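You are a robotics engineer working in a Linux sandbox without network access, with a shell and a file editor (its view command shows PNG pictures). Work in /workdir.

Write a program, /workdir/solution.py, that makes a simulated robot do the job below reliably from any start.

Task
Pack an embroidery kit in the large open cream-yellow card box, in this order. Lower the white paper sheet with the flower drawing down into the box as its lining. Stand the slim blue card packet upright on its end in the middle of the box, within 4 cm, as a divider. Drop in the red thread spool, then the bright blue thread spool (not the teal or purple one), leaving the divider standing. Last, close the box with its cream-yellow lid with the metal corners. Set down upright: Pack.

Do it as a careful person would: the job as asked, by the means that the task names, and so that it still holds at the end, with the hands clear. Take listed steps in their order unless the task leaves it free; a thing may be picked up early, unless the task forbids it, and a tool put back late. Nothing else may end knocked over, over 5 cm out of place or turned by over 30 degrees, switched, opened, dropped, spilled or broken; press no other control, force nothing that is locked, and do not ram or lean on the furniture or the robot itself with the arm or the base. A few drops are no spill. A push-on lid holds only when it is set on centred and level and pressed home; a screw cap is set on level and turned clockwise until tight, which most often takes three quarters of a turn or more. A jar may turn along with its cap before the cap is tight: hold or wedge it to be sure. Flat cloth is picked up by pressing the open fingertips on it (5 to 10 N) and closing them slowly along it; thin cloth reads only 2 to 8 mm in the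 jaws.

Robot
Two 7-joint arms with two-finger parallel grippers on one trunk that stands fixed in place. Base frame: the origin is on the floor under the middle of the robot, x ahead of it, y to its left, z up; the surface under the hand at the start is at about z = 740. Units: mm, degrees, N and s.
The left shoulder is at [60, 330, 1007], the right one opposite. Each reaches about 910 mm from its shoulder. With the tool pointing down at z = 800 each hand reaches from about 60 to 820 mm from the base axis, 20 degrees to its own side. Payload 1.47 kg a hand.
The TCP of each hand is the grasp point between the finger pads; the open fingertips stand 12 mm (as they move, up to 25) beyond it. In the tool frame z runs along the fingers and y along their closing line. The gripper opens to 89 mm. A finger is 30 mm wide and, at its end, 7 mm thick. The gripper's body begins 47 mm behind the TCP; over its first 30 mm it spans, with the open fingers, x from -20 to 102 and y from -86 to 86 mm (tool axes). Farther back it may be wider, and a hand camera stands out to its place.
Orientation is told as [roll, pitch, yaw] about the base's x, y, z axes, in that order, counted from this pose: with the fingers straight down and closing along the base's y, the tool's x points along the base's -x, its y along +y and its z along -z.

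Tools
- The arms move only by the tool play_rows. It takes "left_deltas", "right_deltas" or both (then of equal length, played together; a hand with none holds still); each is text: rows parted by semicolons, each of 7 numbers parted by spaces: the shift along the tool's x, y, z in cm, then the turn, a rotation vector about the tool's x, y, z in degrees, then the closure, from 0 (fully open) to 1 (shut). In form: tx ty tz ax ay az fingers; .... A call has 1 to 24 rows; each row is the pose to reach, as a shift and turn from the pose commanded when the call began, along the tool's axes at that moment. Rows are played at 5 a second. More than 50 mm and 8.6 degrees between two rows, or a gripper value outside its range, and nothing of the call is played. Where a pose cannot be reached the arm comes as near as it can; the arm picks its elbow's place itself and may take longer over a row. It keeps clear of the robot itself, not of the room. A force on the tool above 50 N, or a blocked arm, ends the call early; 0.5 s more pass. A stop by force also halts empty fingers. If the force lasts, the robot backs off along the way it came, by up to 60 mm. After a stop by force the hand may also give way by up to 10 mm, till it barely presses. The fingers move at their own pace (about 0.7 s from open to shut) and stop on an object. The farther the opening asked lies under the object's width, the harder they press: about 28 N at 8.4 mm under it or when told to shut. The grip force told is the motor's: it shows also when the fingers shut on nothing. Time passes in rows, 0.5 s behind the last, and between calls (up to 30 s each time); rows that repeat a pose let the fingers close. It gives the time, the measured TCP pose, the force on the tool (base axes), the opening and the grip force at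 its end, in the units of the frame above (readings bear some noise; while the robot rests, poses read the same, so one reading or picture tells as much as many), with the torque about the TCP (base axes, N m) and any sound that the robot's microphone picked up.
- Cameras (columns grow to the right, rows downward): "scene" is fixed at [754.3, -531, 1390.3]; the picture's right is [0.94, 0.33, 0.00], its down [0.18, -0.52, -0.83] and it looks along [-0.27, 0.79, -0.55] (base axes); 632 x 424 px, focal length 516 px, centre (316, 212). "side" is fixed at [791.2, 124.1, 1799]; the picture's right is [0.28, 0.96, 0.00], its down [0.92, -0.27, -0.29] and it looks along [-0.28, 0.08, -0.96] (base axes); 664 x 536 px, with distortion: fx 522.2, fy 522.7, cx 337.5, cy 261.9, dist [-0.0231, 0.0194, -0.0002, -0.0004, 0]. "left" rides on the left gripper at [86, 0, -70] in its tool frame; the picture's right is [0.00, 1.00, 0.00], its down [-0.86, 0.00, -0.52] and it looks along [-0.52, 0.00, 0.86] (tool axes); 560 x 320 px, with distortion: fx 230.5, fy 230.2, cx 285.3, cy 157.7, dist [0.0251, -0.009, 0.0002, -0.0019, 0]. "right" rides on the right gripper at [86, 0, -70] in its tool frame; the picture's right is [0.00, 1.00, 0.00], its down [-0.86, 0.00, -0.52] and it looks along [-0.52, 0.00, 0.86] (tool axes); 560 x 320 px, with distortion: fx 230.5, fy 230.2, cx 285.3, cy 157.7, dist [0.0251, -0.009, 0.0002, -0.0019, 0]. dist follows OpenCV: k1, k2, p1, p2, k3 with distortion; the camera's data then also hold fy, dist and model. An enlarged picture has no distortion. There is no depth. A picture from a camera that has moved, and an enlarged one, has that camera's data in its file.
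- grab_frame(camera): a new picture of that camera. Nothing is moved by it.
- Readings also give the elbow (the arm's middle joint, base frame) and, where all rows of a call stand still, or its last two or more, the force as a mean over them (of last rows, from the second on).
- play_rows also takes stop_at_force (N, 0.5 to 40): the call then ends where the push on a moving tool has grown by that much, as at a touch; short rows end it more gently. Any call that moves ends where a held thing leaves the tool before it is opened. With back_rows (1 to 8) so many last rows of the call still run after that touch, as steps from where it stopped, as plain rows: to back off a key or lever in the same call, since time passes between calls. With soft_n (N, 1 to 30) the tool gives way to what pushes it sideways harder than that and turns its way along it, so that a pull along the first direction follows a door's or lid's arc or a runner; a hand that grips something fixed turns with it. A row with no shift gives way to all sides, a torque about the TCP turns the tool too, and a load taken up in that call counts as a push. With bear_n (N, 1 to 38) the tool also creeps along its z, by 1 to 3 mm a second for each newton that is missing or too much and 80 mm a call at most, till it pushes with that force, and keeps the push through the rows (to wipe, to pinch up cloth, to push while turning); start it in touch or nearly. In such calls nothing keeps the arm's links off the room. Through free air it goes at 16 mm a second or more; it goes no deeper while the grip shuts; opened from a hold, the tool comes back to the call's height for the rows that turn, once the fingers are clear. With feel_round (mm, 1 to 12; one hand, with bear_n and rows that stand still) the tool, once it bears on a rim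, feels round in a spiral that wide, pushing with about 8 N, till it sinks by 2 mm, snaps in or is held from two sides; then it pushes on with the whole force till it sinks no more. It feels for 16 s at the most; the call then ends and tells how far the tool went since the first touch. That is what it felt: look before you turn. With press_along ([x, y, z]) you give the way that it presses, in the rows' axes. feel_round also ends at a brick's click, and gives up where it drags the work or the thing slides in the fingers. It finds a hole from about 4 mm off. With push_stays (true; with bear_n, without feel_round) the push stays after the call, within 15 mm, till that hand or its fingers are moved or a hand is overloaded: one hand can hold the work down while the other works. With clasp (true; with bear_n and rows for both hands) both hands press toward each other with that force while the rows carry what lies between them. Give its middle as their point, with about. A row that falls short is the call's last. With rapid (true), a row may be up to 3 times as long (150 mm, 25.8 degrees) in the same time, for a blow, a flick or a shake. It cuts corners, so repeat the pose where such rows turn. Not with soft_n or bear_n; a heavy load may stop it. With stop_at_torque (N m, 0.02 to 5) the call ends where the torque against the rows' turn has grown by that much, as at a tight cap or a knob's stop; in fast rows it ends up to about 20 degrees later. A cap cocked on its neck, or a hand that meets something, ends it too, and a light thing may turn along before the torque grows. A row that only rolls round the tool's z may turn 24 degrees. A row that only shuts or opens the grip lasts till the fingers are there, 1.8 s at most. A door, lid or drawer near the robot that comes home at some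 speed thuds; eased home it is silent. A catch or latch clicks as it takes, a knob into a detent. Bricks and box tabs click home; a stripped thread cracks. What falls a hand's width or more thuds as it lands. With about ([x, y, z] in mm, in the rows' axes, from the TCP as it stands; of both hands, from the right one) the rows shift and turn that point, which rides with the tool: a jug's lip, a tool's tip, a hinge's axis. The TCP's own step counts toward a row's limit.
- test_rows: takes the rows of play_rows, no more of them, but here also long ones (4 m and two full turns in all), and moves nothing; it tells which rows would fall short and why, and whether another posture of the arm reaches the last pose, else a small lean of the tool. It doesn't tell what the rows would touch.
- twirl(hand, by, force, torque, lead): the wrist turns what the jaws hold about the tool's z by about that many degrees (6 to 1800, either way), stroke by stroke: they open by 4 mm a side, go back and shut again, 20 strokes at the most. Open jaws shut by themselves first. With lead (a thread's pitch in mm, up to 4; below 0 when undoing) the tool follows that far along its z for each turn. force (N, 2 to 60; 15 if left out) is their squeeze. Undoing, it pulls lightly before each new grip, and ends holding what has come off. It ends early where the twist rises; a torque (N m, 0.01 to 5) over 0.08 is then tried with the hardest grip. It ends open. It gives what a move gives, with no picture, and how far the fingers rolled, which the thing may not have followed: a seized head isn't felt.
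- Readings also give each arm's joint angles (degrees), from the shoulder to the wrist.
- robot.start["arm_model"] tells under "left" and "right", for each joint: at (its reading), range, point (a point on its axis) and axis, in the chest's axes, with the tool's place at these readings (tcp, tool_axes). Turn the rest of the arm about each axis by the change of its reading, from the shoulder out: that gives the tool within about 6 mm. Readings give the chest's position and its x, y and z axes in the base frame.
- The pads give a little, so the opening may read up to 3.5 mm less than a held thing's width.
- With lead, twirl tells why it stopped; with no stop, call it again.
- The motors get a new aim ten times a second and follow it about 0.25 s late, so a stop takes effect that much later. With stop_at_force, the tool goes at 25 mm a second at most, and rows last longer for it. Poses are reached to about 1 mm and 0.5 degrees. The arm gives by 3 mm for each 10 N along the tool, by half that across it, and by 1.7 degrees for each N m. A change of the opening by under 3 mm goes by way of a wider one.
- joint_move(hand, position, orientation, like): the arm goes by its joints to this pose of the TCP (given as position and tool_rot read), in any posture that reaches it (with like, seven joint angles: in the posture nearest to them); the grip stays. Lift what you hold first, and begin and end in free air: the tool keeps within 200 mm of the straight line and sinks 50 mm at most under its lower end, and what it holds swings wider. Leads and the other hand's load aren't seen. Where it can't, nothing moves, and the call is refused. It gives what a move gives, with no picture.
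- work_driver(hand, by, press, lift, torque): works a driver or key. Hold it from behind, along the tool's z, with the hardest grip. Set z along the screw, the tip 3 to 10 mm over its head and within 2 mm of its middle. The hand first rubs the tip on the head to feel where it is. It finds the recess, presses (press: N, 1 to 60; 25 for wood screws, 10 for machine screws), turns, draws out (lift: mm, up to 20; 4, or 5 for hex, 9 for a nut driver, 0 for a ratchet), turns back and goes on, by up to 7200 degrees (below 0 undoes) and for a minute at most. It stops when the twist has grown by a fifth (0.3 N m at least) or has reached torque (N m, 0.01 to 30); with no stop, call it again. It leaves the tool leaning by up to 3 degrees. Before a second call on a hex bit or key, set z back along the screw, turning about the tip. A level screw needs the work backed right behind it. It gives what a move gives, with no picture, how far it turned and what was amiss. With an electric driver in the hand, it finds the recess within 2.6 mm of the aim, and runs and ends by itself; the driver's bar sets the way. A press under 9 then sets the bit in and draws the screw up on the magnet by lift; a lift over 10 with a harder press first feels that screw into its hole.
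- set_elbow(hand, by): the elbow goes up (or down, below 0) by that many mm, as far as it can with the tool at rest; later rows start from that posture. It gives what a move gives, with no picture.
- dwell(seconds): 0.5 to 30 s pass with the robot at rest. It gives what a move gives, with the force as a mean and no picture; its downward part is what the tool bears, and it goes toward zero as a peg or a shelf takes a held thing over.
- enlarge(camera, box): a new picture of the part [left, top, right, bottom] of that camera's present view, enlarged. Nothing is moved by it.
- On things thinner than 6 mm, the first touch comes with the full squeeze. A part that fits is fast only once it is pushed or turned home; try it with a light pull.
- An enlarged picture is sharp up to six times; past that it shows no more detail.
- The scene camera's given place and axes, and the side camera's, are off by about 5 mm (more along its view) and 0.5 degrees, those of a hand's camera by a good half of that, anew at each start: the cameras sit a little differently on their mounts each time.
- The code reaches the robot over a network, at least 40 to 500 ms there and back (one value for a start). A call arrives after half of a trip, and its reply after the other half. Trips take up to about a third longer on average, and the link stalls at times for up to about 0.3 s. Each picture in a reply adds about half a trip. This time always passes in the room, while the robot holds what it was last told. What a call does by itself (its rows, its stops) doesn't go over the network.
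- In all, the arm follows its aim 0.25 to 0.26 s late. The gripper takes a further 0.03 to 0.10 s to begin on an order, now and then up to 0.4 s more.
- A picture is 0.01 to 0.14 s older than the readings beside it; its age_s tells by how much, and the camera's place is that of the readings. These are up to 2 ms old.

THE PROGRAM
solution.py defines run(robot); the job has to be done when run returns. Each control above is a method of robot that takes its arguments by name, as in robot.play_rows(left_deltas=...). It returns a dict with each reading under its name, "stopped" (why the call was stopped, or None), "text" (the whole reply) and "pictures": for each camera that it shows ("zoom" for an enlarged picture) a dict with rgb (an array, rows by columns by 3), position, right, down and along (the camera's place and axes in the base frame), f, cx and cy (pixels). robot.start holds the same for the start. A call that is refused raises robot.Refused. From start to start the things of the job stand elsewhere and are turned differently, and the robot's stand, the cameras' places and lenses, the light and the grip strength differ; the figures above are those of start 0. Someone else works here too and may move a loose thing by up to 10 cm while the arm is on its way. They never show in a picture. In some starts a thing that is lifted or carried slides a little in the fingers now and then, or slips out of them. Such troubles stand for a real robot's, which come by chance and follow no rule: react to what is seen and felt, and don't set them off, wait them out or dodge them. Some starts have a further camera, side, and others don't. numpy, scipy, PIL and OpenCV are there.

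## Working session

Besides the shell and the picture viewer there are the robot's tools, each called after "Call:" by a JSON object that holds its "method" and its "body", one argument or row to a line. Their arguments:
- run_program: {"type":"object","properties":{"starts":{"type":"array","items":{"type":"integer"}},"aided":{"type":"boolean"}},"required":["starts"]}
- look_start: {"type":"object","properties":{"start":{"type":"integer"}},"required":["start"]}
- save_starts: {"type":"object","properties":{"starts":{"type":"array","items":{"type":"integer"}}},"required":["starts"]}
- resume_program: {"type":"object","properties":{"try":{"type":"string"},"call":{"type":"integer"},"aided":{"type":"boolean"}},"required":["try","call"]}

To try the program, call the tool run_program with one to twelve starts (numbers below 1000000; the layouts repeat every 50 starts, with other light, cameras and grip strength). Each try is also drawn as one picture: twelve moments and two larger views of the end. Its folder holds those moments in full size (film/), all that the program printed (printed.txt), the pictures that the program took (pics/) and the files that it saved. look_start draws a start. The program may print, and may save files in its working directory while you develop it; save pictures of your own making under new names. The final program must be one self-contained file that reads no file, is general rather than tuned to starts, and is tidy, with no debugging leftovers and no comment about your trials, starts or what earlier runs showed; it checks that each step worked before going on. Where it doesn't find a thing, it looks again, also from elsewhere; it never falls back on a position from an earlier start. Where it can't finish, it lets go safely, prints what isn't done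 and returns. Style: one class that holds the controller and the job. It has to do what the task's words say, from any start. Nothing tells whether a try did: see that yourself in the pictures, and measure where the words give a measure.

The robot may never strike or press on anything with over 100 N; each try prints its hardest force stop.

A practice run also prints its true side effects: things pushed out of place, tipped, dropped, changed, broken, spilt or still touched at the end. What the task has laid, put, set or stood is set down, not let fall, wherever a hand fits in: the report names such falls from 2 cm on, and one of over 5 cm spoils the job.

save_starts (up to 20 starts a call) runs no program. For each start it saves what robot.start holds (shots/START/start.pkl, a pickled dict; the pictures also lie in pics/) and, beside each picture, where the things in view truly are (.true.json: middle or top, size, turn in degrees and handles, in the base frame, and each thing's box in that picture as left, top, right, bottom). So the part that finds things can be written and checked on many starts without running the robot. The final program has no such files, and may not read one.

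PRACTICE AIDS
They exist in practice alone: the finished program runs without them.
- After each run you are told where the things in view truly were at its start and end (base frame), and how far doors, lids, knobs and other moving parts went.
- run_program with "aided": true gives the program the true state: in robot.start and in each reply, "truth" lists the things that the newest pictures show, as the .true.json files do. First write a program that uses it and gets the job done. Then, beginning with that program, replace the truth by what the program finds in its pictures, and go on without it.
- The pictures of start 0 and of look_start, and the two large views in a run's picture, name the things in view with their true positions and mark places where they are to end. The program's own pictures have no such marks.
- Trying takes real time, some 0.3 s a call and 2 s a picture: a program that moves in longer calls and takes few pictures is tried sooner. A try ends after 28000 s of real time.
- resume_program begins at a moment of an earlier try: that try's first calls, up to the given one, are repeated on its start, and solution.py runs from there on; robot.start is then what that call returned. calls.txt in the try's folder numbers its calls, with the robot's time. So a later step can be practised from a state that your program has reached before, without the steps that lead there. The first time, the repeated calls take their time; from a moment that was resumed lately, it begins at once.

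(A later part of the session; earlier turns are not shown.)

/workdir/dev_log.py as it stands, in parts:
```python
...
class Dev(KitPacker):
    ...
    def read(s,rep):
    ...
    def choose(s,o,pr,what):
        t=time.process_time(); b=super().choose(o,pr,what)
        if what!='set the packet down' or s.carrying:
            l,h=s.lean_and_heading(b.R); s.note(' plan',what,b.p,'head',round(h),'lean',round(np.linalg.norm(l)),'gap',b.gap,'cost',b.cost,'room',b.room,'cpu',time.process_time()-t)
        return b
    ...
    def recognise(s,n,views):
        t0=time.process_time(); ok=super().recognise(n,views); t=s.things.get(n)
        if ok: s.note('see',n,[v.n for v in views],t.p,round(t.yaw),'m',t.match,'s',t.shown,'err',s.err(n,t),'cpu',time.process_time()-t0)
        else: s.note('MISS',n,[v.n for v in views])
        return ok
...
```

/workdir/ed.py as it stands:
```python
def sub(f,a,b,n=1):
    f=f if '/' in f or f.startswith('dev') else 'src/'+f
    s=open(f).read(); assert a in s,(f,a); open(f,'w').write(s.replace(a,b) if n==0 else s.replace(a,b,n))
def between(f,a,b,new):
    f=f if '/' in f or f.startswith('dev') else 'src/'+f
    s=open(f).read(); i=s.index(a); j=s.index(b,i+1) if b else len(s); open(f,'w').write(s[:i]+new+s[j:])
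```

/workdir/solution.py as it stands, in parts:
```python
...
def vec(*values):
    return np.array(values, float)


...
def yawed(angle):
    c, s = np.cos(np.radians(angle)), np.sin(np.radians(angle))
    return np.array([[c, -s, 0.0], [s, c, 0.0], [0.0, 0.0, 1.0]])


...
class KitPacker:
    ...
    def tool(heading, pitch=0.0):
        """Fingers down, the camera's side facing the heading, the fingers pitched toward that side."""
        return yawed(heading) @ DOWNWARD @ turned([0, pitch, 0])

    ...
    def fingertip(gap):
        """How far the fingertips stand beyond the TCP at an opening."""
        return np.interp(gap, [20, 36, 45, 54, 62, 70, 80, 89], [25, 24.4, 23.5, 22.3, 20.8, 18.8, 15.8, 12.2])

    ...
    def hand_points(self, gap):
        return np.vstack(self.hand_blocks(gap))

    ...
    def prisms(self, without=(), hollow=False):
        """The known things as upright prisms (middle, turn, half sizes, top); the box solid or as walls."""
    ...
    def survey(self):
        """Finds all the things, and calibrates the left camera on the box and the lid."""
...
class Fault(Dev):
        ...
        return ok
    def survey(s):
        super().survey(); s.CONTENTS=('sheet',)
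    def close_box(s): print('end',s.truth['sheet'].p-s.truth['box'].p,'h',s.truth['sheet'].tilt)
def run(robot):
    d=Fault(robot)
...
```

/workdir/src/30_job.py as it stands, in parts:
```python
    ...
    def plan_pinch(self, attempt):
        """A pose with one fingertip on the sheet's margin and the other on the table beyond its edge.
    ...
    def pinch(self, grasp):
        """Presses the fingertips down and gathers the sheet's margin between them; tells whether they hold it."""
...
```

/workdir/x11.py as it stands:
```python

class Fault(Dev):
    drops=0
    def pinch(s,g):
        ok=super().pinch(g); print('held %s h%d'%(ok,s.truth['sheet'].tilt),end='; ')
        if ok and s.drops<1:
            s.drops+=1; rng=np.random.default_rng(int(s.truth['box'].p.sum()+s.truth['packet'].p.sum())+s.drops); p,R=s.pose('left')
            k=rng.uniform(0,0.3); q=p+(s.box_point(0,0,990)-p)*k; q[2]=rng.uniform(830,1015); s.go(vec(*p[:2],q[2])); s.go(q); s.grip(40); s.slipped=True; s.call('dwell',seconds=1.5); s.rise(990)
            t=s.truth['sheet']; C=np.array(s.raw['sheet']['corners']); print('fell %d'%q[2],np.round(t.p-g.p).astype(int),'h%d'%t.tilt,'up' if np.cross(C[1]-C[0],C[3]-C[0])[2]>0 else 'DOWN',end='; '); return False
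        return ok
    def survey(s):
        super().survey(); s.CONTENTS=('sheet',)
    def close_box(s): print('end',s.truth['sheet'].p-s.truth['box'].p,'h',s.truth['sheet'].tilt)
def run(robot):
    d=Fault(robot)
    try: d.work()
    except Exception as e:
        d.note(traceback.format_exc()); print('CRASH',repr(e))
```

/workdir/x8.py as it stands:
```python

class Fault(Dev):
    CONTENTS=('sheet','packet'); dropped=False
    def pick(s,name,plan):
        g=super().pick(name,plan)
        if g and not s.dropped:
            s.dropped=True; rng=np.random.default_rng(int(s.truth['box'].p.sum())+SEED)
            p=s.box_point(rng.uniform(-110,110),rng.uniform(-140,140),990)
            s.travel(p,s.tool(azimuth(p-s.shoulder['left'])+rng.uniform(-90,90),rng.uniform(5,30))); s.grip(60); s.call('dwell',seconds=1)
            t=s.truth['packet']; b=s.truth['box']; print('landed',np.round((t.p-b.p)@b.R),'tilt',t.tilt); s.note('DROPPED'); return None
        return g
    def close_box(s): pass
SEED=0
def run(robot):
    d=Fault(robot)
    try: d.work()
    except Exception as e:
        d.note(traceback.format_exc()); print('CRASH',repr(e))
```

Call:
{"method": "run_program", "body": {
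  "starts": [1,7,8,13,21,24,30,64,65,66],
  "aided": true
}}

```text
start 1: the program ran to its end; ended at 78 s after 33 calls; force stops 0; side effects: none; picture: runs/048_start1/film.png
truly, at the start (base frame, mm): pattern sheet middle [480.0, 250.0, 740.0]; cream storage box middle [729.0, 134.0, 802.0], turned 13.0 degrees; bead pack middle [428.0, 536.0, 795.0], turned 161.0 degrees; cream storage box top [729.0, 134.0, 744.0], turned 13.0 degrees; thread spool middle [450.0, 400.0, 755.0], turned -105.0 degrees; thread spool middle [450.0, 480.0, 755.0], turned -105.0 degrees; cream storage box lid middle [430.0, -50.0, 835.0], turned 0.0 degrees; archive box lid middle [430.0, -50.0, 806.0], turned 0.0 degrees; archive box middle [430.0, -50.0, 778.0], turned 0.0 degrees
truly, at the end (base frame, mm): pattern sheet middle [537.0, 211.0, 744.0]; cream storage box middle [729.0, 134.0, 802.0], turned 13.0 degrees; bead pack middle [428.0, 536.0, 795.0], turned 161.0 degrees; cream storage box top [729.0, 134.0, 744.0], turned 13.0 degrees; thread spool middle [450.0, 400.0, 755.0], turned -105.0 degrees; thread spool middle [450.0, 480.0, 755.0], turned -105.0 degrees; cream storage box lid middle [430.0, -50.0, 835.0], turned 0.0 degrees; archive box lid middle [430.0, -50.0, 806.0], turned 0.0 degrees; teal iron dial middle [996.0, 52.0, 830.0], turned to 0.0 degrees (shut 0.0, open 270.0)
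truly, parts that move: teal iron dial turns from 0 (shut) to 270 (open) degrees: 0 at the start, 0 to 0 on the way, 0 at the end
held True h35; fell 950 [  62 -100  -21] h25 up; CRASH AttributeError("'types.SimpleNamespace' object has no attribute 'match'")

start 7: the program ran to its end; ended at 71 s after 32 calls; force stops 0; side effects: none; picture: runs/048_start7/film.png
truly, at the start (base frame, mm): pattern sheet middle [480.0, 250.0, 740.0]; cream storage box middle [740.0, 170.0, 802.0], turned 0.0 degrees; bead pack middle [561.0, 188.0, 795.0], turned -39.0 degrees; cream storage box top [740.0, 170.0, 744.0], turned 0.0 degrees; thread spool middle [450.0, 400.0, 755.0], turned -105.0 degrees; thread spool middle [450.0, 480.0, 755.0], turned -105.0 degrees; cream storage box lid middle [430.0, -50.0, 835.0], turned 0.0 degrees; archive box lid middle [430.0, -50.0, 806.0], turned 0.0 degrees; archive box middle [430.0, -50.0, 778.0], turned 0.0 degrees
truly, at the end (base frame, mm): pattern sheet middle [486.0, 281.0, 743.0]; cream storage box middle [740.0, 170.0, 802.0], turned 0.0 degrees; bead pack middle [561.0, 188.0, 795.0], turned -39.0 degrees; cream storage box top [740.0, 170.0, 744.0], turned 0.0 degrees; thread spool middle [450.0, 400.0, 755.0], turned -105.0 degrees; thread spool middle [450.0, 480.0, 755.0], turned -105.0 degrees; cream storage box lid middle [430.0, -50.0, 835.0], turned 0.0 degrees; teal iron dial middle [996.0, 52.0, 830.0], turned to 0.0 degrees (shut 0.0, open 270.0)
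truly, parts that move: teal iron dial turns from 0 (shut) to 270 (open) degrees: 0 at the start, 0 to 0 on the way, 0 at the end
held True h34; fell 858 [ 14 -29 -21] h17 up; CRASH AttributeError("'types.SimpleNamespace' object has no attribute 'match'")

start 8: the program ran to its end; ended at 76 s after 37 calls; force stops 0; side effects: none; picture: runs/048_start8/film.png
truly, at the start (base frame, mm): pattern sheet middle [380.0, 300.0, 740.0]; cream storage box middle [636.0, 159.0, 802.0], turned 177.0 degrees; bead pack middle [586.0, 497.0, 795.0], turned -71.0 degrees; cream storage box top [636.0, 159.0, 744.0], turned 177.0 degrees; thread spool middle [350.0, 450.0, 755.0], turned -105.0 degrees; thread spool middle [350.0, 530.0, 755.0], turned -105.0 degrees; cream storage box lid middle [330.0, 0.0, 835.0], turned 0.0 degrees; archive box lid middle [330.0, 0.0, 806.0], turned 0.0 degrees; lint roller middle [510.0, 710.0, 766.0], turned -85.0 degrees; archive box middle [330.0, 0.0, 778.0], turned 0.0 degrees; sponge middle [600.0, 660.0, 756.0]
truly, at the end (base frame, mm): pattern sheet middle [297.0, 164.0, 811.0]; cream storage box middle [636.0, 159.0, 802.0], turned 177.0 degrees; bead pack middle [586.0, 497.0, 795.0], turned -71.0 degrees; cream storage box top [636.0, 159.0, 744.0], turned 177.0 degrees; thread spool middle [341.0, 470.0, 755.0], turned -66.0 degrees; thread spool middle [350.0, 530.0, 755.0], turned -105.0 degrees; cream storage box lid middle [330.0, 0.0, 835.0], turned 0.0 degrees; teal iron dial middle [896.0, 102.0, 830.0], turned to 0.0 degrees (shut 0.0, open 270.0); archive box lid middle [330.0, 0.0, 806.0], turned 0.0 degrees; teal iron middle [896.0, 102.0, 824.0], turned 82.0 degrees
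truly, parts that move: teal iron dial turns from 0 (shut) to 270 (open) degrees: 0 at the start, 0 to 0 on the way, 0 at the end
held True h37; fell 930 [ -77 -196  -19] h135 up; CRASH AttributeError("'types.SimpleNamespace' object has no attribute 'match'")

start 13: the program ran to its end; ended at 75 s after 31 calls; force stops 0; side effects: pattern sheet on the floor; picture: runs/048_start13/film.png
truly, at the start (base frame, mm): pattern sheet middle [430.0, 300.0, 740.0]; cream storage box middle [690.0, 174.0, 802.0], turned 3.0 degrees; bead pack middle [630.0, 545.0, 795.0], turned 127.0 degrees; cream storage box top [690.0, 174.0, 744.0], turned 3.0 degrees; thread spool middle [400.0, 450.0, 755.0], turned -105.0 degrees; thread spool middle [400.0, 530.0, 755.0], turned -105.0 degrees; cream storage box lid middle [380.0, 0.0, 835.0], turned 0.0 degrees; archive box lid middle [380.0, 0.0, 806.0], turned 0.0 degrees; archive box middle [380.0, 0.0, 778.0], turned 0.0 degrees
truly, at the end (base frame, mm): pattern sheet middle [265.0, 1159.0, 25.0]; cream storage box middle [690.0, 174.0, 802.0], turned 3.0 degrees; bead pack middle [630.0, 545.0, 795.0], turned 127.0 degrees; cream storage box top [690.0, 174.0, 744.0], turned 3.0 degrees; thread spool middle [400.0, 450.0, 755.0], turned -105.0 degrees; thread spool middle [400.0, 530.0, 755.0], turned -105.0 degrees; cream storage box lid middle [380.0, 0.0, 835.0], turned 0.0 degrees; teal iron dial middle [946.0, 102.0, 830.0], turned to 0.0 degrees (shut 0.0, open 270.0); archive box lid middle [380.0, 0.0, 806.0], turned 0.0 degrees; teal iron middle [946.0, 102.0, 824.0], turned 82.0 degrees
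truly, parts that move: teal iron dial turns from 0 (shut) to 270 (open) degrees: 0 at the start, 0 to 0 on the way, 0 at the end
held True h35; fell 995 [-195  953 -367] h95 up; CRASH AttributeError("'types.SimpleNamespace' object has no attribute 'match'")

start 21: the program ran to its end; ended at 72 s after 36 calls; force stops 0; side effects: none; picture: runs/048_start21/film.png
truly, at the start (base frame, mm): pattern sheet middle [380.0, 250.0, 740.0]; cream storage box middle [625.0, 132.0, 802.0], turned -169.0 degrees; bead pack middle [401.0, 616.0, 795.0], turned 103.0 degrees; cream storage box top [625.0, 132.0, 744.0], turned -169.0 degrees; thread spool middle [350.0, 400.0, 755.0], turned -105.0 degrees; thread spool middle [350.0, 480.0, 755.0], turned -105.0 degrees; cream storage box lid middle [330.0, -50.0, 835.0], turned 0.0 degrees; archive box lid middle [330.0, -50.0, 806.0], turned 0.0 degrees; archive box middle [330.0, -50.0, 778.0], turned 0.0 degrees; lint roller middle [510.0, 660.0, 766.0], turned -85.0 degrees; sponge middle [600.0, 610.0, 756.0]
truly, at the end (base frame, mm): pattern sheet middle [346.0, 291.0, 745.0]; cream storage box middle [625.0, 132.0, 802.0], turned -169.0 degrees; bead pack middle [401.0, 616.0, 795.0], turned 103.0 degrees; cream storage box top [625.0, 132.0, 744.0], turned -169.0 degrees; thread spool middle [350.0, 400.0, 755.0], turned -105.0 degrees; thread spool middle [350.0, 480.0, 755.0], turned -105.0 degrees; cream storage box lid middle [330.0, -50.0, 835.0], turned 0.0 degrees; archive box lid middle [330.0, -50.0, 806.0], turned 0.0 degrees; teal iron dial middle [896.0, 52.0, 830.0], turned to 0.0 degrees (shut 0.0, open 270.0)
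truly, parts that move: teal iron dial turns from 0 (shut) to 270 (open) degrees: 0 at the start, 0 to 0 on the way, 0 at the end
held True h35; fell 878 [-28 -20 -21] h25 up; CRASH AttributeError("'types.SimpleNamespace' object has no attribute 'match'")

start 24: the program ran to its end; ended at 78 s after 31 calls; force stops 0; side effects: none; picture: runs/048_start24/film.png
truly, at the start (base frame, mm): pattern sheet middle [430.0, 250.0, 740.0]; cream storage box middle [690.0, 170.0, 802.0], turned 0.0 degrees; bead pack middle [519.0, 483.0, 795.0], turned -117.0 degrees; cream storage box top [690.0, 170.0, 744.0], turned 0.0 degrees; thread spool middle [400.0, 400.0, 755.0], turned -105.0 degrees; thread spool middle [400.0, 480.0, 755.0], turned -105.0 degrees; cream storage box lid middle [380.0, -50.0, 835.0], turned 0.0 degrees; archive box lid middle [380.0, -50.0, 806.0], turned 0.0 degrees; archive box middle [380.0, -50.0, 778.0], turned 0.0 degrees
truly, at the end (base frame, mm): pattern sheet middle [459.0, 234.0, 746.0]; cream storage box middle [690.0, 170.0, 802.0], turned 0.0 degrees; bead pack middle [519.0, 483.0, 795.0], turned -117.0 degrees; cream storage box top [690.0, 170.0, 744.0], turned 0.0 degrees; thread spool middle [400.0, 400.0, 755.0], turned -105.0 degrees; thread spool middle [400.0, 480.0, 755.0], turned -105.0 degrees; cream storage box lid middle [380.0, -50.0, 835.0], turned 0.0 degrees; teal iron dial middle [946.0, 52.0, 830.0], turned to 0.0 degrees (shut 0.0, open 270.0)
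truly, parts that move: teal iron dial turns from 0 (shut) to 270 (open) degrees: 0 at the start, 0 to 0 on the way, 0 at the end
held True h36; fell 936 [ 36 -74 -21] h17 up; CRASH AttributeError("'types.SimpleNamespace' object has no attribute 'match'")

start 30: the program ran to its end; ended at 70 s after 33 calls; force stops 0; side effects: none; picture: runs/048_start30/film.png
truly, at the start (base frame, mm): pattern sheet middle [430.0, 200.0, 740.0]; cream storage box middle [690.0, 120.0, 802.0], turned 0.0 degrees; bead pack middle [545.0, 195.0, 795.0], turned 89.0 degrees; cream storage box top [690.0, 120.0, 744.0], turned 0.0 degrees; thread spool middle [400.0, 350.0, 755.0], turned -105.0 degrees; thread spool middle [400.0, 430.0, 755.0], turned -105.0 degrees; cream storage box lid middle [380.0, -100.0, 835.0], turned 0.0 degrees; archive box lid middle [380.0, -100.0, 806.0], turned 0.0 degrees; archive box middle [380.0, -100.0, 778.0], turned 0.0 degrees
truly, at the end (base frame, mm): pattern sheet middle [420.0, 103.0, 746.0]; cream storage box middle [690.0, 120.0, 802.0], turned 0.0 degrees; bead pack middle [545.0, 195.0, 795.0], turned 89.0 degrees; cream storage box top [690.0, 120.0, 744.0], turned 0.0 degrees; thread spool middle [400.0, 350.0, 755.0], turned -105.0 degrees; thread spool middle [400.0, 430.0, 755.0], turned -105.0 degrees; cream storage box lid middle [380.0, -100.0, 835.0], turned 0.0 degrees; teal iron dial middle [946.0, 2.0, 830.0], turned to 0.0 degrees (shut 0.0, open 270.0)
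truly, parts that move: teal iron dial turns from 0 (shut) to 270 (open) degrees: 0 at the start, 0 to 0 on the way, 0 at the end
held True h36; fell 850 [  -8 -157  -19] h20 up; CRASH AttributeError("'types.SimpleNamespace' object has no attribute 'match'")

start 64: the program ran to its end; ended at 76 s after 33 calls; force stops 0; side effects: none; picture: runs/048_start64/film.png
truly, at the start (base frame, mm): pattern sheet middle [430.0, 250.0, 740.0]; cream storage box middle [725.0, 139.0, 802.0], turned 2.0 degrees; bead pack middle [542.0, 355.0, 795.0], turned -104.0 degrees; cream storage box top [725.0, 139.0, 744.0], turned 2.0 degrees; thread spool middle [400.0, 400.0, 755.0], turned -105.0 degrees; thread spool middle [400.0, 480.0, 755.0], turned -105.0 degrees; cream storage box lid middle [380.0, -50.0, 835.0], turned 0.0 degrees; archive box lid middle [380.0, -50.0, 806.0], turned 0.0 degrees; archive box middle [380.0, -50.0, 778.0], turned 0.0 degrees
truly, at the end (base frame, mm): pattern sheet middle [444.0, 273.0, 750.0]; cream storage box middle [725.0, 139.0, 802.0], turned 2.0 degrees; bead pack middle [542.0, 355.0, 795.0], turned -104.0 degrees; cream storage box top [725.0, 139.0, 744.0], turned 2.0 degrees; thread spool middle [400.0, 400.0, 755.0], turned -105.0 degrees; thread spool middle [400.0, 480.0, 755.0], turned -105.0 degrees; cream storage box lid middle [380.0, -50.0, 835.0], turned 0.0 degrees; teal iron dial middle [946.0, 52.0, 830.0], turned to 0.0 degrees (shut 0.0, open 270.0); teal iron middle [946.0, 52.0, 824.0], turned 82.0 degrees; thread spool middle [920.0, 250.0, 768.0], turned -90.0 degrees; bobbin middle [875.0, 305.0, 746.0], turned -90.0 degrees
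truly, parts that move: teal iron dial turns from 0 (shut) to 270 (open) degrees: 0 at the start, 0 to 0 on the way, 0 at the end
held True h34; fell 879 [ 15 -37 -15] h31 up; CRASH AttributeError("'types.SimpleNamespace' object has no attribute 'match'")

start 65: the program ran to its end; ended at 73 s after 37 calls; force stops 0; side effects: none; picture: runs/048_start65/film.png
truly, at the start (base frame, mm): pattern sheet middle [380.0, 300.0, 740.0]; cream storage box middle [667.0, 220.0, 802.0], turned -176.0 degrees; bead pack middle [360.0, 642.0, 795.0], turned 152.0 degrees; cream storage box top [667.0, 220.0, 744.0], turned -176.0 degrees; thread spool middle [350.0, 450.0, 755.0], turned -105.0 degrees; thread spool middle [350.0, 530.0, 755.0], turned -105.0 degrees; cream storage box lid middle [330.0, 0.0, 835.0], turned 0.0 degrees; archive box lid middle [330.0, 0.0, 806.0], turned 0.0 degrees; archive box middle [330.0, 0.0, 778.0], turned 0.0 degrees
truly, at the end (base frame, mm): pattern sheet middle [430.0, 342.0, 744.0]; cream storage box middle [667.0, 220.0, 802.0], turned -176.0 degrees; bead pack middle [360.0, 642.0, 795.0], turned 152.0 degrees; cream storage box top [667.0, 220.0, 744.0], turned -176.0 degrees; thread spool middle [350.0, 450.0, 755.0], turned -105.0 degrees; thread spool middle [350.0, 530.0, 755.0], turned -105.0 degrees; cream storage box lid middle [330.0, 0.0, 835.0], turned 0.0 degrees; teal iron dial middle [896.0, 102.0, 830.0], turned to 0.0 degrees (shut 0.0, open 270.0); thread spool middle [870.0, 300.0, 768.0], turned -90.0 degrees; teal iron middle [896.0, 102.0, 824.0], turned 82.0 degrees; bobbin middle [825.0, 355.0, 746.0], turned -90.0 degrees
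truly, parts that move: teal iron dial turns from 0 (shut) to 270 (open) degrees: 0 at the start, 0 to 0 on the way, 0 at the end
held True h35; fell 923 [ 53 -16 -19] h16 up; CRASH AttributeError("'types.SimpleNamespace' object has no attribute 'match'")

start 66: the program ran to its end; ended at 72 s after 33 calls; force stops 0; side effects: none; picture: runs/048_start66/film.png
truly, at the start (base frame, mm): pattern sheet middle [430.0, 200.0, 740.0]; cream storage box middle [690.0, 120.0, 802.0], turned 0.0 degrees; bead pack middle [583.0, 391.0, 795.0], turned -175.0 degrees; cream storage box top [690.0, 120.0, 744.0], turned 0.0 degrees; thread spool middle [400.0, 350.0, 755.0], turned -105.0 degrees; thread spool middle [400.0, 430.0, 755.0], turned -105.0 degrees; cream storage box lid middle [380.0, -100.0, 835.0], turned 0.0 degrees; archive box lid middle [380.0, -100.0, 806.0], turned 0.0 degrees; archive box middle [380.0, -100.0, 778.0], turned 0.0 degrees
truly, at the end (base frame, mm): pattern sheet middle [520.0, 246.0, 749.0]; cream storage box middle [692.0, 120.0, 802.0], turned -1.0 degrees; bead pack middle [583.0, 391.0, 795.0], turned -175.0 degrees; cream storage box top [692.0, 120.0, 744.0], turned -1.0 degrees; thread spool middle [400.0, 350.0, 755.0], turned -105.0 degrees; thread spool middle [400.0, 430.0, 755.0], turned -105.0 degrees; cream storage box lid middle [380.0, -100.0, 835.0], turned 0.0 degrees; teal iron dial middle [946.0, 2.0, 830.0], turned to 0.0 degrees (shut 0.0, open 270.0)
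truly, parts that move: teal iron dial turns from 0 (shut) to 270 (open) degrees: 0 at the start, 0 to 0 on the way, 0 at the end
held True h35; fell 868 [ 93 -16 -21] h29 up; CRASH AttributeError("'types.SimpleNamespace' object has no attribute 'match'")
```

```bash
cd /workdir && sed -i "s/'m',t.match,'s',t.shown,'err',s.err(n,t),'cpu'/'m',getattr(t,'match',0),'s',getattr(t,'shown',0),'err',s.err(n,t),'cpu'/" dev_log.py && grep -n "TRUE red\|pinch\|stop" runs/048_start8/log.txt | cut -c1-150; cat src/*.py dev_log.py x11.py > solution.py
```

```text
5:   0.0 #0    TRUE red spool [350. 450. 755.] 24 tilt 90
16:  36.7 #18  plan pinch the sheet [374.9 359.5 760.8] head 5 lean 0 gap 66 cost 1.84 room 24.51 cpu 0.0
18:  50.1 #25   stop stopped in row 4 (left hand): the force on the tool changed by as much [374.7 359.6 760.7] [-0.7 -0.1  0.9] open 66.3
21:  61.9 #28 pinch 66 True 1.6
25:  65.5 #31    TRUE red spool [347. 456. 755.] 24 tilt 90
27:  67.6 #32    TRUE red spool [341. 470. 755.] 24 tilt 90
```

Call:
{"method": "run_program", "body": {
  "starts": [1,7,8,21,24,30,64,65,66],
  "aided": true
}}

```text
start 1: the program did not end by itself; ended at 148 s after 61 calls; force stops 0; side effects: the physics blew up; moth canvas is still touched; chair is still touched; sewing machine is still touched; pattern sheet is still touched; picture: runs/049_start1/film.png
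truly, at the start (base frame, mm): pattern sheet middle [480.0, 250.0, 740.0]; cream storage box middle [729.0, 134.0, 802.0], turned 13.0 degrees; bead pack middle [428.0, 536.0, 795.0], turned 161.0 degrees; cream storage box top [729.0, 134.0, 744.0], turned 13.0 degrees; thread spool middle [450.0, 400.0, 755.0], turned -105.0 degrees; thread spool middle [450.0, 480.0, 755.0], turned -105.0 degrees; cream storage box lid middle [430.0, -50.0, 835.0], turned 0.0 degrees; archive box lid middle [430.0, -50.0, 806.0], turned 0.0 degrees; archive box middle [430.0, -50.0, 778.0], turned 0.0 degrees
truly, parts that move: teal iron dial turns from 0 (shut) to 270 (open) degrees: 0 at the start, 0 to 0 on the way, 0 at the end
held True h35; fell 950 [  81 -191  -21] h19 up; held False h95;

start 7: the program ran to its end; ended at 136 s after 58 calls; force stops 0; side effects: none; picture: runs/049_start7/film.png
truly, at the start (base frame, mm): pattern sheet middle [480.0, 250.0, 740.0]; cream storage box middle [740.0, 170.0, 802.0], turned 0.0 degrees; bead pack middle [561.0, 188.0, 795.0], turned -39.0 degrees; cream storage box top [740.0, 170.0, 744.0], turned 0.0 degrees; thread spool middle [450.0, 400.0, 755.0], turned -105.0 degrees; thread spool middle [450.0, 480.0, 755.0], turned -105.0 degrees; cream storage box lid middle [430.0, -50.0, 835.0], turned 0.0 degrees; archive box lid middle [430.0, -50.0, 806.0], turned 0.0 degrees; archive box middle [430.0, -50.0, 778.0], turned 0.0 degrees
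truly, at the end (base frame, mm): pattern sheet middle [736.0, 180.0, 764.0]; cream storage box middle [740.0, 170.0, 802.0], turned 0.0 degrees; bead pack middle [561.0, 188.0, 795.0], turned -39.0 degrees; cream storage box top [740.0, 170.0, 744.0], turned 0.0 degrees; thread spool middle [450.0, 400.0, 755.0], turned -105.0 degrees; thread spool middle [450.0, 480.0, 755.0], turned -105.0 degrees; cream storage box lid middle [430.0, -50.0, 835.0], turned 0.0 degrees; lint roller middle [610.0, 660.0, 766.0], turned -85.0 degrees
truly, parts that move: teal iron dial turns from 0 (shut) to 270 (open) degrees: 0 at the start, 0 to 0 on the way, 0 at the end
held True h34; fell 858 [ 12 -42 -21] h23 up; held True h49; end [ -4.75   6.5  -58.  ] h 53.0

start 8: the program ran to its end; ended at 278 s after 147 calls; force stops 0; side effects: none; picture: runs/049_start8/film.png
truly, at the start (base frame, mm): pattern sheet middle [380.0, 300.0, 740.0]; cream storage box middle [636.0, 159.0, 802.0], turned 177.0 degrees; bead pack middle [586.0, 497.0, 795.0], turned -71.0 degrees; cream storage box top [636.0, 159.0, 744.0], turned 177.0 degrees; thread spool middle [350.0, 450.0, 755.0], turned -105.0 degrees; thread spool middle [350.0, 530.0, 755.0], turned -105.0 degrees; cream storage box lid middle [330.0, 0.0, 835.0], turned 0.0 degrees; archive box lid middle [330.0, 0.0, 806.0], turned 0.0 degrees; lint roller middle [510.0, 710.0, 766.0], turned -85.0 degrees; archive box middle [330.0, 0.0, 778.0], turned 0.0 degrees; sponge middle [600.0, 660.0, 756.0]
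truly, at the end (base frame, mm): pattern sheet middle [626.0, 177.0, 752.0]; cream storage box middle [636.0, 159.0, 802.0], turned 177.0 degrees; bead pack middle [586.0, 497.0, 795.0], turned -71.0 degrees; cream storage box top [636.0, 159.0, 744.0], turned 177.0 degrees; thread spool middle [351.0, 449.0, 755.0], turned 114.0 degrees; thread spool middle [294.0, 563.0, 755.0], turned -49.0 degrees; cream storage box lid middle [330.0, 0.0, 835.0], turned 0.0 degrees; lint roller middle [510.0, 710.0, 766.0], turned -85.0 degrees
truly, parts that move: teal iron dial turns from 0 (shut) to 270 (open) degrees: 0 at the start, 0 to 0 on the way, 0 at the end
held True h62; fell 930 [ 21 152   4] h52 up; held True h35; end [-15.5   13.25 -58.  ] h 22.0

start 21: the program ran to its end; ended at 146 s after 65 calls; force stops 0; side effects: none; picture: runs/049_start21/film.png
truly, at the start (base frame, mm): pattern sheet middle [380.0, 250.0, 740.0]; cream storage box middle [625.0, 132.0, 802.0], turned -169.0 degrees; bead pack middle [401.0, 616.0, 795.0], turned 103.0 degrees; cream storage box top [625.0, 132.0, 744.0], turned -169.0 degrees; thread spool middle [350.0, 400.0, 755.0], turned -105.0 degrees; thread spool middle [350.0, 480.0, 755.0], turned -105.0 degrees; cream storage box lid middle [330.0, -50.0, 835.0], turned 0.0 degrees; archive box lid middle [330.0, -50.0, 806.0], turned 0.0 degrees; archive box middle [330.0, -50.0, 778.0], turned 0.0 degrees; lint roller middle [510.0, 660.0, 766.0], turned -85.0 degrees; sponge middle [600.0, 610.0, 756.0]
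truly, at the end (base frame, mm): pattern sheet middle [608.0, 151.0, 761.0]; cream storage box middle [625.0, 132.0, 802.0], turned -169.0 degrees; bead pack middle [401.0, 616.0, 795.0], turned 103.0 degrees; cream storage box top [625.0, 132.0, 744.0], turned -169.0 degrees; thread spool middle [350.0, 400.0, 755.0], turned -105.0 degrees; thread spool middle [350.0, 480.0, 755.0], turned -105.0 degrees; cream storage box lid middle [330.0, -50.0, 835.0], turned 0.0 degrees; lint roller middle [510.0, 660.0, 766.0], turned -85.0 degrees; sponge middle [600.0, 610.0, 756.0]
truly, parts that move: teal iron dial turns from 0 (shut) to 270 (open) degrees: 0 at the start, 0 to 0 on the way, 0 at the end
held True h36; fell 878 [-15 -23 -21] h18 up; held True h46; end [-19.   15.5 -58. ] h 45.0

start 24: the program ran to its end; ended at 153 s after 58 calls; force stops 0; side effects: none; picture: runs/049_start24/film.png
truly, at the start (base frame, mm): pattern sheet middle [430.0, 250.0, 740.0]; cream storage box middle [690.0, 170.0, 802.0], turned 0.0 degrees; bead pack middle [519.0, 483.0, 795.0], turned -117.0 degrees; cream storage box top [690.0, 170.0, 744.0], turned 0.0 degrees; thread spool middle [400.0, 400.0, 755.0], turned -105.0 degrees; thread spool middle [400.0, 480.0, 755.0], turned -105.0 degrees; cream storage box lid middle [380.0, -50.0, 835.0], turned 0.0 degrees; archive box lid middle [380.0, -50.0, 806.0], turned 0.0 degrees; archive box middle [380.0, -50.0, 778.0], turned 0.0 degrees
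truly, at the end (base frame, mm): pattern sheet middle [674.0, 155.0, 752.0]; cream storage box middle [690.0, 170.0, 802.0], turned 0.0 degrees; bead pack middle [519.0, 483.0, 795.0], turned -117.0 degrees; cream storage box top [690.0, 170.0, 744.0], turned 0.0 degrees; thread spool middle [400.0, 400.0, 755.0], turned -105.0 degrees; thread spool middle [400.0, 480.0, 755.0], turned -105.0 degrees; cream storage box lid middle [380.0, -50.0, 835.0], turned 0.0 degrees; lint roller middle [560.0, 660.0, 766.0], turned -85.0 degrees
truly, parts that move: teal iron dial turns from 0 (shut) to 270 (open) degrees: 0 at the start, 0 to 0 on the way, 0 at the end
held True h35; fell 936 [ 47 -22 -21] h18 up; held True h32; end [-19.  -12.5 -52. ] h 17.0

start 30: the program ran to its end; ended at 189 s after 103 calls; force stops 0; side effects: none; picture: runs/049_start30/film.png
truly, at the start (base frame, mm): pattern sheet middle [430.0, 200.0, 740.0]; cream storage box middle [690.0, 120.0, 802.0], turned 0.0 degrees; bead pack middle [545.0, 195.0, 795.0], turned 89.0 degrees; cream storage box top [690.0, 120.0, 744.0], turned 0.0 degrees; thread spool middle [400.0, 350.0, 755.0], turned -105.0 degrees; thread spool middle [400.0, 430.0, 755.0], turned -105.0 degrees; cream storage box lid middle [380.0, -100.0, 835.0], turned 0.0 degrees; archive box lid middle [380.0, -100.0, 806.0], turned 0.0 degrees; archive box middle [380.0, -100.0, 778.0], turned 0.0 degrees
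truly, at the end (base frame, mm): pattern sheet middle [516.0, 122.0, 787.0]; cream storage box middle [690.0, 120.0, 802.0], turned 0.0 degrees; bead pack middle [545.0, 195.0, 795.0], turned 89.0 degrees; cream storage box top [690.0, 120.0, 744.0], turned 0.0 degrees; thread spool middle [400.0, 350.0, 755.0], turned -105.0 degrees; thread spool middle [400.0, 430.0, 755.0], turned -105.0 degrees; cream storage box lid middle [380.0, -100.0, 835.0], turned 0.0 degrees; thread spool middle [920.0, 200.0, 768.0], turned -90.0 degrees; bobbin middle [875.0, 255.0, 746.0], turned -90.0 degrees; bobbin middle [865.0, 300.0, 746.0], turned -90.0 degrees; teal iron dial middle [946.0, 2.0, 830.0], turned to 0.0 degrees (shut 0.0, open 270.0); thread spool middle [940.0, 255.0, 768.0], turned -90.0 degrees; thread spool middle [925.0, 310.0, 768.0], turned -90.0 degrees; embroidery hoop middle [773.0, 402.0, 744.0], turned 40.0 degrees; teal iron middle [946.0, 2.0, 824.0], turned 82.0 degrees; thread spool middle [995.0, 230.0, 768.0], turned -90.0 degrees
truly, parts that move: teal iron dial turns from 0 (shut) to 270 (open) degrees: 0 at the start, 0 to 0 on the way, 0 at the end
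held True h35; fell 850 [  88 -138  -21] h103 up; Stopped: the sheet is not to be seen. Not done: sheet, lid.

start 64: the program ran to its end; ended at 133 s after 61 calls; force stops 0; side effects: none; picture: runs/049_start64/film.png
truly, at the start (base frame, mm): pattern sheet middle [430.0, 250.0, 740.0]; cream storage box middle [725.0, 139.0, 802.0], turned 2.0 degrees; bead pack middle [542.0, 355.0, 795.0], turned -104.0 degrees; cream storage box top [725.0, 139.0, 744.0], turned 2.0 degrees; thread spool middle [400.0, 400.0, 755.0], turned -105.0 degrees; thread spool middle [400.0, 480.0, 755.0], turned -105.0 degrees; cream storage box lid middle [380.0, -50.0, 835.0], turned 0.0 degrees; archive box lid middle [380.0, -50.0, 806.0], turned 0.0 degrees; archive box middle [380.0, -50.0, 778.0], turned 0.0 degrees
truly, at the end (base frame, mm): pattern sheet middle [713.0, 162.0, 754.0]; cream storage box middle [725.0, 139.0, 802.0], turned 2.0 degrees; bead pack middle [542.0, 355.0, 795.0], turned -104.0 degrees; cream storage box top [725.0, 139.0, 744.0], turned 2.0 degrees; thread spool middle [400.0, 400.0, 755.0], turned -105.0 degrees; thread spool middle [400.0, 480.0, 755.0], turned -105.0 degrees; cream storage box lid middle [380.0, -50.0, 835.0], turned 0.0 degrees; lint roller middle [560.0, 660.0, 766.0], turned -85.0 degrees
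truly, parts that move: teal iron dial turns from 0 (shut) to 270 (open) degrees: 0 at the start, 0 to 0 on the way, 0 at the end
held True h34; fell 879 [ 11   6 -21] h17 up; held True h42; end [-15.  22. -58.] h 28.0

start 65: the program ran to its end; ended at 137 s after 64 calls; force stops 0; side effects: none; picture: runs/049_start65/film.png
truly, at the start (base frame, mm): pattern sheet middle [380.0, 300.0, 740.0]; cream storage box middle [667.0, 220.0, 802.0], turned -176.0 degrees; bead pack middle [360.0, 642.0, 795.0], turned 152.0 degrees; cream storage box top [667.0, 220.0, 744.0], turned -176.0 degrees; thread spool middle [350.0, 450.0, 755.0], turned -105.0 degrees; thread spool middle [350.0, 530.0, 755.0], turned -105.0 degrees; cream storage box lid middle [330.0, 0.0, 835.0], turned 0.0 degrees; archive box lid middle [330.0, 0.0, 806.0], turned 0.0 degrees; archive box middle [330.0, 0.0, 778.0], turned 0.0 degrees
truly, at the end (base frame, mm): pattern sheet middle [648.0, 208.0, 754.0]; cream storage box middle [667.0, 220.0, 802.0], turned -177.0 degrees; bead pack middle [360.0, 642.0, 795.0], turned 152.0 degrees; cream storage box top [667.0, 220.0, 744.0], turned -177.0 degrees; thread spool middle [350.0, 450.0, 755.0], turned -105.0 degrees; thread spool middle [350.0, 530.0, 755.0], turned -105.0 degrees; cream storage box lid middle [330.0, 0.0, 835.0], turned 0.0 degrees; lint roller middle [510.0, 710.0, 766.0], turned -85.0 degrees
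truly, parts that move: teal iron dial turns from 0 (shut) to 270 (open) degrees: 0 at the start, 0 to 0 on the way, 0 at the end
held True h36; fell 923 [274 161 -21] h21 up; held True h86; end [-20.5  -8.  -57. ] h 30.0

start 66: the program ran to its end; ended at 171 s after 80 calls; force stops 0; side effects: none; picture: runs/049_start66/film.png
truly, at the start (base frame, mm): pattern sheet middle [430.0, 200.0, 740.0]; cream storage box middle [690.0, 120.0, 802.0], turned 0.0 degrees; bead pack middle [583.0, 391.0, 795.0], turned -175.0 degrees; cream storage box top [690.0, 120.0, 744.0], turned 0.0 degrees; thread spool middle [400.0, 350.0, 755.0], turned -105.0 degrees; thread spool middle [400.0, 430.0, 755.0], turned -105.0 degrees; cream storage box lid middle [380.0, -100.0, 835.0], turned 0.0 degrees; archive box lid middle [380.0, -100.0, 806.0], turned 0.0 degrees; archive box middle [380.0, -100.0, 778.0], turned 0.0 degrees
truly, at the end (base frame, mm): pattern sheet middle [685.0, 106.0, 752.0]; cream storage box middle [690.0, 120.0, 802.0], turned 0.0 degrees; bead pack middle [583.0, 391.0, 795.0], turned -175.0 degrees; cream storage box top [690.0, 120.0, 744.0], turned 0.0 degrees; thread spool middle [400.0, 350.0, 755.0], turned -105.0 degrees; thread spool middle [400.0, 430.0, 755.0], turned -105.0 degrees; cream storage box lid middle [380.0, -100.0, 835.0], turned 0.0 degrees; lint roller middle [560.0, 610.0, 766.0], turned -85.0 degrees; sponge middle [650.0, 560.0, 756.0]
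truly, parts that move: teal iron dial turns from 0 (shut) to 270 (open) degrees: 0 at the start, 0 to 0 on the way, 0 at the end
held True h36; fell 868 [-134 -183  -21] h32 up; held True h54; end [ -7.25 -10.25 -51.  ] h 15.0
```

```bash
cd /workdir && tail -22 runs/049_start1/log.txt | sed 's/ cpu.*//' | cut -c1-170 | tr -s ' '; tail -5 runs/049_start1/calls.txt | cut -c1-200; ls runs/049_start1/film runs/049_start1/*.pkl | tail -30
```

```text
 84.8 #37 see sheet [8, 9] [552.4 121.4 740. ] 3 m 0.7 s 1.0 err [-2.4 2.7 0. -2.6]
 84.8 #37 DONE [] [ 7 -25 -1 146 -1 39 1]
 84.8 #37 drag sheet
 84.8 #37 plan get at the sheet [542.6 152. 769.7] head 120 lean 30 gap 0 cost 55.46 room 6.36
 106.3 #43 TRUE sheet [555. 120. 740.] 5.14 tilt 15.0
 106.3 #43 stop stopped in row 7 (left hand): the force on the tool changed by as much [543. 152.1 768.7] [ 0.5 -0.5 1.2] open 0.2
 111.5 #44 TRUE sheet [527.2 197. 740. ] 78.33 tilt 20.0
 114.6 #45 TRUE sheet [522. 199. 740.] 77.43 tilt 21.0
 119.2 #47 see box [10] [730.9 133.8 802. ] 13 m 0 s 0 err [-0.1 -0.2 0. 0.1]
 122.8 #51 see sheet [11, 12] [522. 201.6 740. ] 351 m 0.77 s 1.0 err [0. 2.6 0. 3.1]
 122.8 #51 plan pinch the sheet [486. 207.6 759.8] head 81 lean 0 gap 70 cost 12.0 room 26.29
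 132.5 #55 see sheet [13] [521.2 200.7 740. ] 345 m 0.77 s 1.0 err [-0.8 1.7 0. -2.1]
 142.0 #58 TRUE sheet [525.2 198. 740. ] 79.28 tilt 19.0
 142.0 #58 stop stopped in row 5 (left hand): the force on the tool changed by as much [484.7 209.6 759.6] [-0.2 0.6 -0.1] open 70.6
 147.1 #60 TRUE sheet [516. 201. 746.] 76.66 tilt 14.0
 147.1 #60 stop stopped in row 9 (left hand): the held thing left the tool; the comman [486.2 210. 765.1] [-1.2 0.3 4.1] open 36.3
 147.9 #61 TRUE sheet [551.8 181.5 740. ] 25.84 tilt 95.0
 147.9 #61 TRUE box [ 921. -1553. 803.] -90.0 tilt 0
 147.9 #61 TRUE packet [ 405. -2845. 1156.] -90.0 tilt 0
 147.9 #61 TRUE lid [ 921. -1553. 852.] -90.0 tilt 0
 147.9 #61 stop stopped in row 1: the simulation cannot go on; the commanded pose is n [ 618.6 -1925.5 1801.3] [-697.9 35.2 797.8] open 78.7
 147.9 #61 pinch 70 False 78.7
57 140.2 s play_rows
58 142.0 s play_rows
59 143.2 s play_rows
60 147.1 s play_rows
61 147.9 s play_rows
runs/049_start1/v01_x_left.pkl
runs/049_start1/v02_x_left.pkl
runs/049_start1/v03_x_left.pkl
runs/049_start1/v04_x_left.pkl
runs/049_start1/v05_x_left.pkl
runs/049_start1/v06_x_left.pkl
runs/049_start1/v07_x_left.pkl
runs/049_start1/v08_x_left.pkl
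runs/049_start1/v09_x_left.pkl
runs/049_start1/v10_x_left.pkl
runs/049_start1/v11_x_left.pkl
runs/049_start1/v12_x_left.pkl
runs/049_start1/v13_x_left.pkl

runs/049_start1/film:
00_0s.png
01_14s.png
02_19s.png
03_36s.png
04_52s.png
05_71s.png
06_77s.png
07_90s.png
08_101s.png
09_119s.png
10_128s.png
11_143s.png
```

View /workdir/runs/049_start1/film.png

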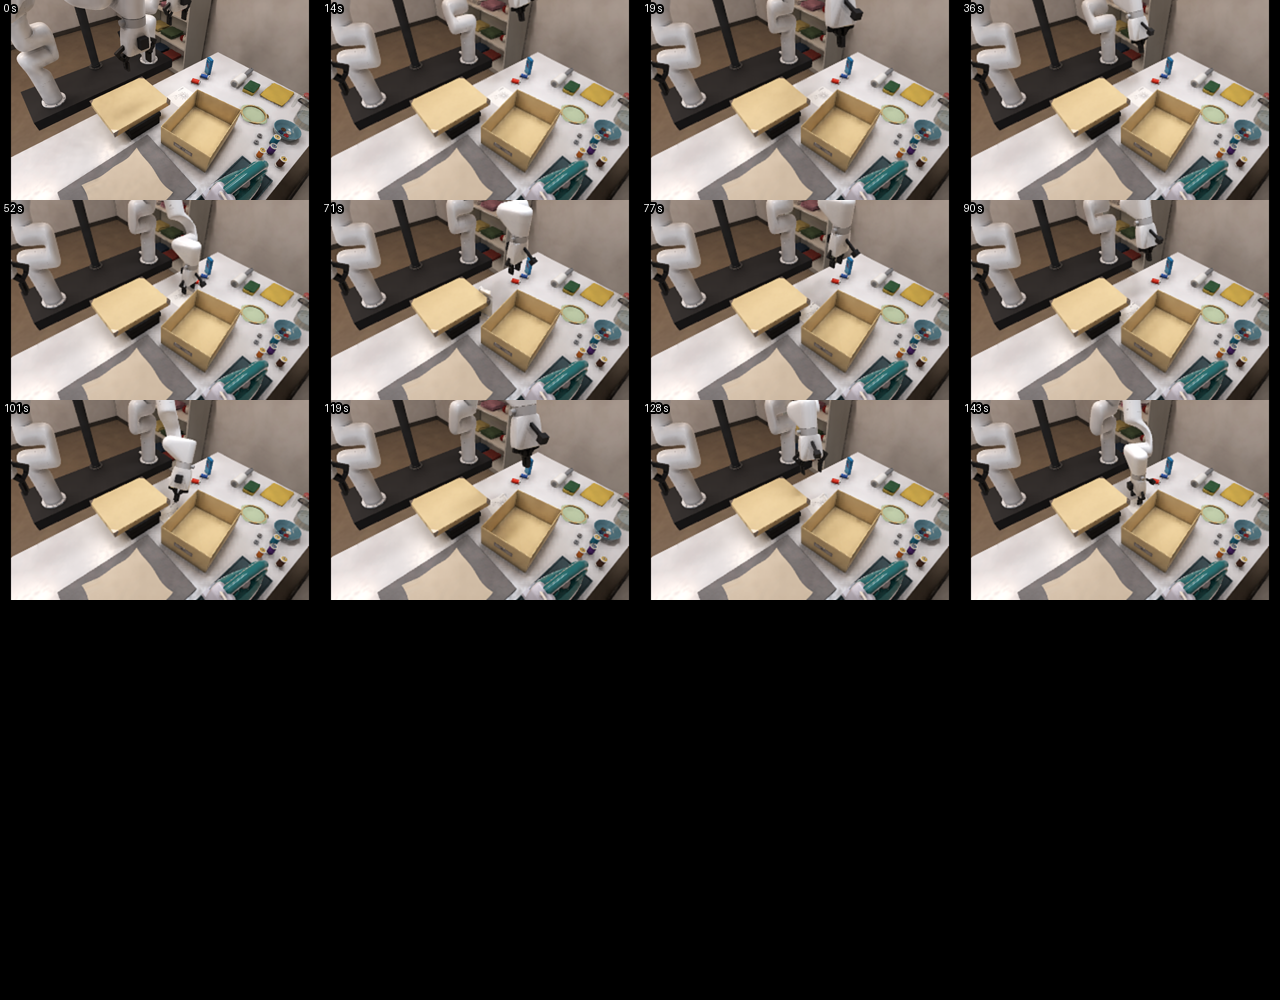

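```bash
cd /workdir && cat > e8.py <<'E'
from ed import *
between('src/30_job.py','    def plan_pinch(self, attempt):','    def pinch(self','''    def plan_pinch(self, attempt):
        """A pose with one fingertip on the sheet's margin and the other on the table beyond a short edge.

        Later attempts take a wider margin.
        """
        sheet, margin, options = self.things["sheet"], min(47 + 4 * attempt, 63), []
        gap = margin + 19
        points = self.hand_points(gap)
        for end, side, skew, shift in product((90, 270), (1, -1), (-8, 0, 8), range(-24, 25, 8)):
            outward = sheet.yaw + end
            offset = vec(self.SIZE["sheet"][1] / 2 - margin + gap / 2, shift, self.fingertip(gap) + 1)
            options.append(Record(p=sheet.p + yawed(outward) @ offset, R=self.tool(outward + skew - 90 * side),
                                  gap=gap, side=side, points=points, cost=(shift / 5) ** 2 + (skew / 3) ** 2))
        return self.choose(options, self.prisms(), "pinch the sheet")

''')
E
python e8.py; sed -i "s/CONTENTS=('sheet','packet'); dropped=False/dropped=False/" x8.py; python - <<'E'
s=open('/workdir/x8.py').read()
s=s.replace("    def close_box(s): pass","    def survey(s):\n        super().survey(); s.CONTENTS=('sheet','packet')\n    def close_box(s):\n        t=s.truth['packet']; print('end',np.round(t.p-s.truth['box'].p),'tilt',t.tilt,'sheet',np.round(s.truth['sheet'].p-s.truth['box'].p),s.truth['sheet'].tilt)")
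open('/workdir/x8.py','w').write(s)
E
cat src/*.py dev_log.py x8.py > solution.py
```

```text
(no output)
```

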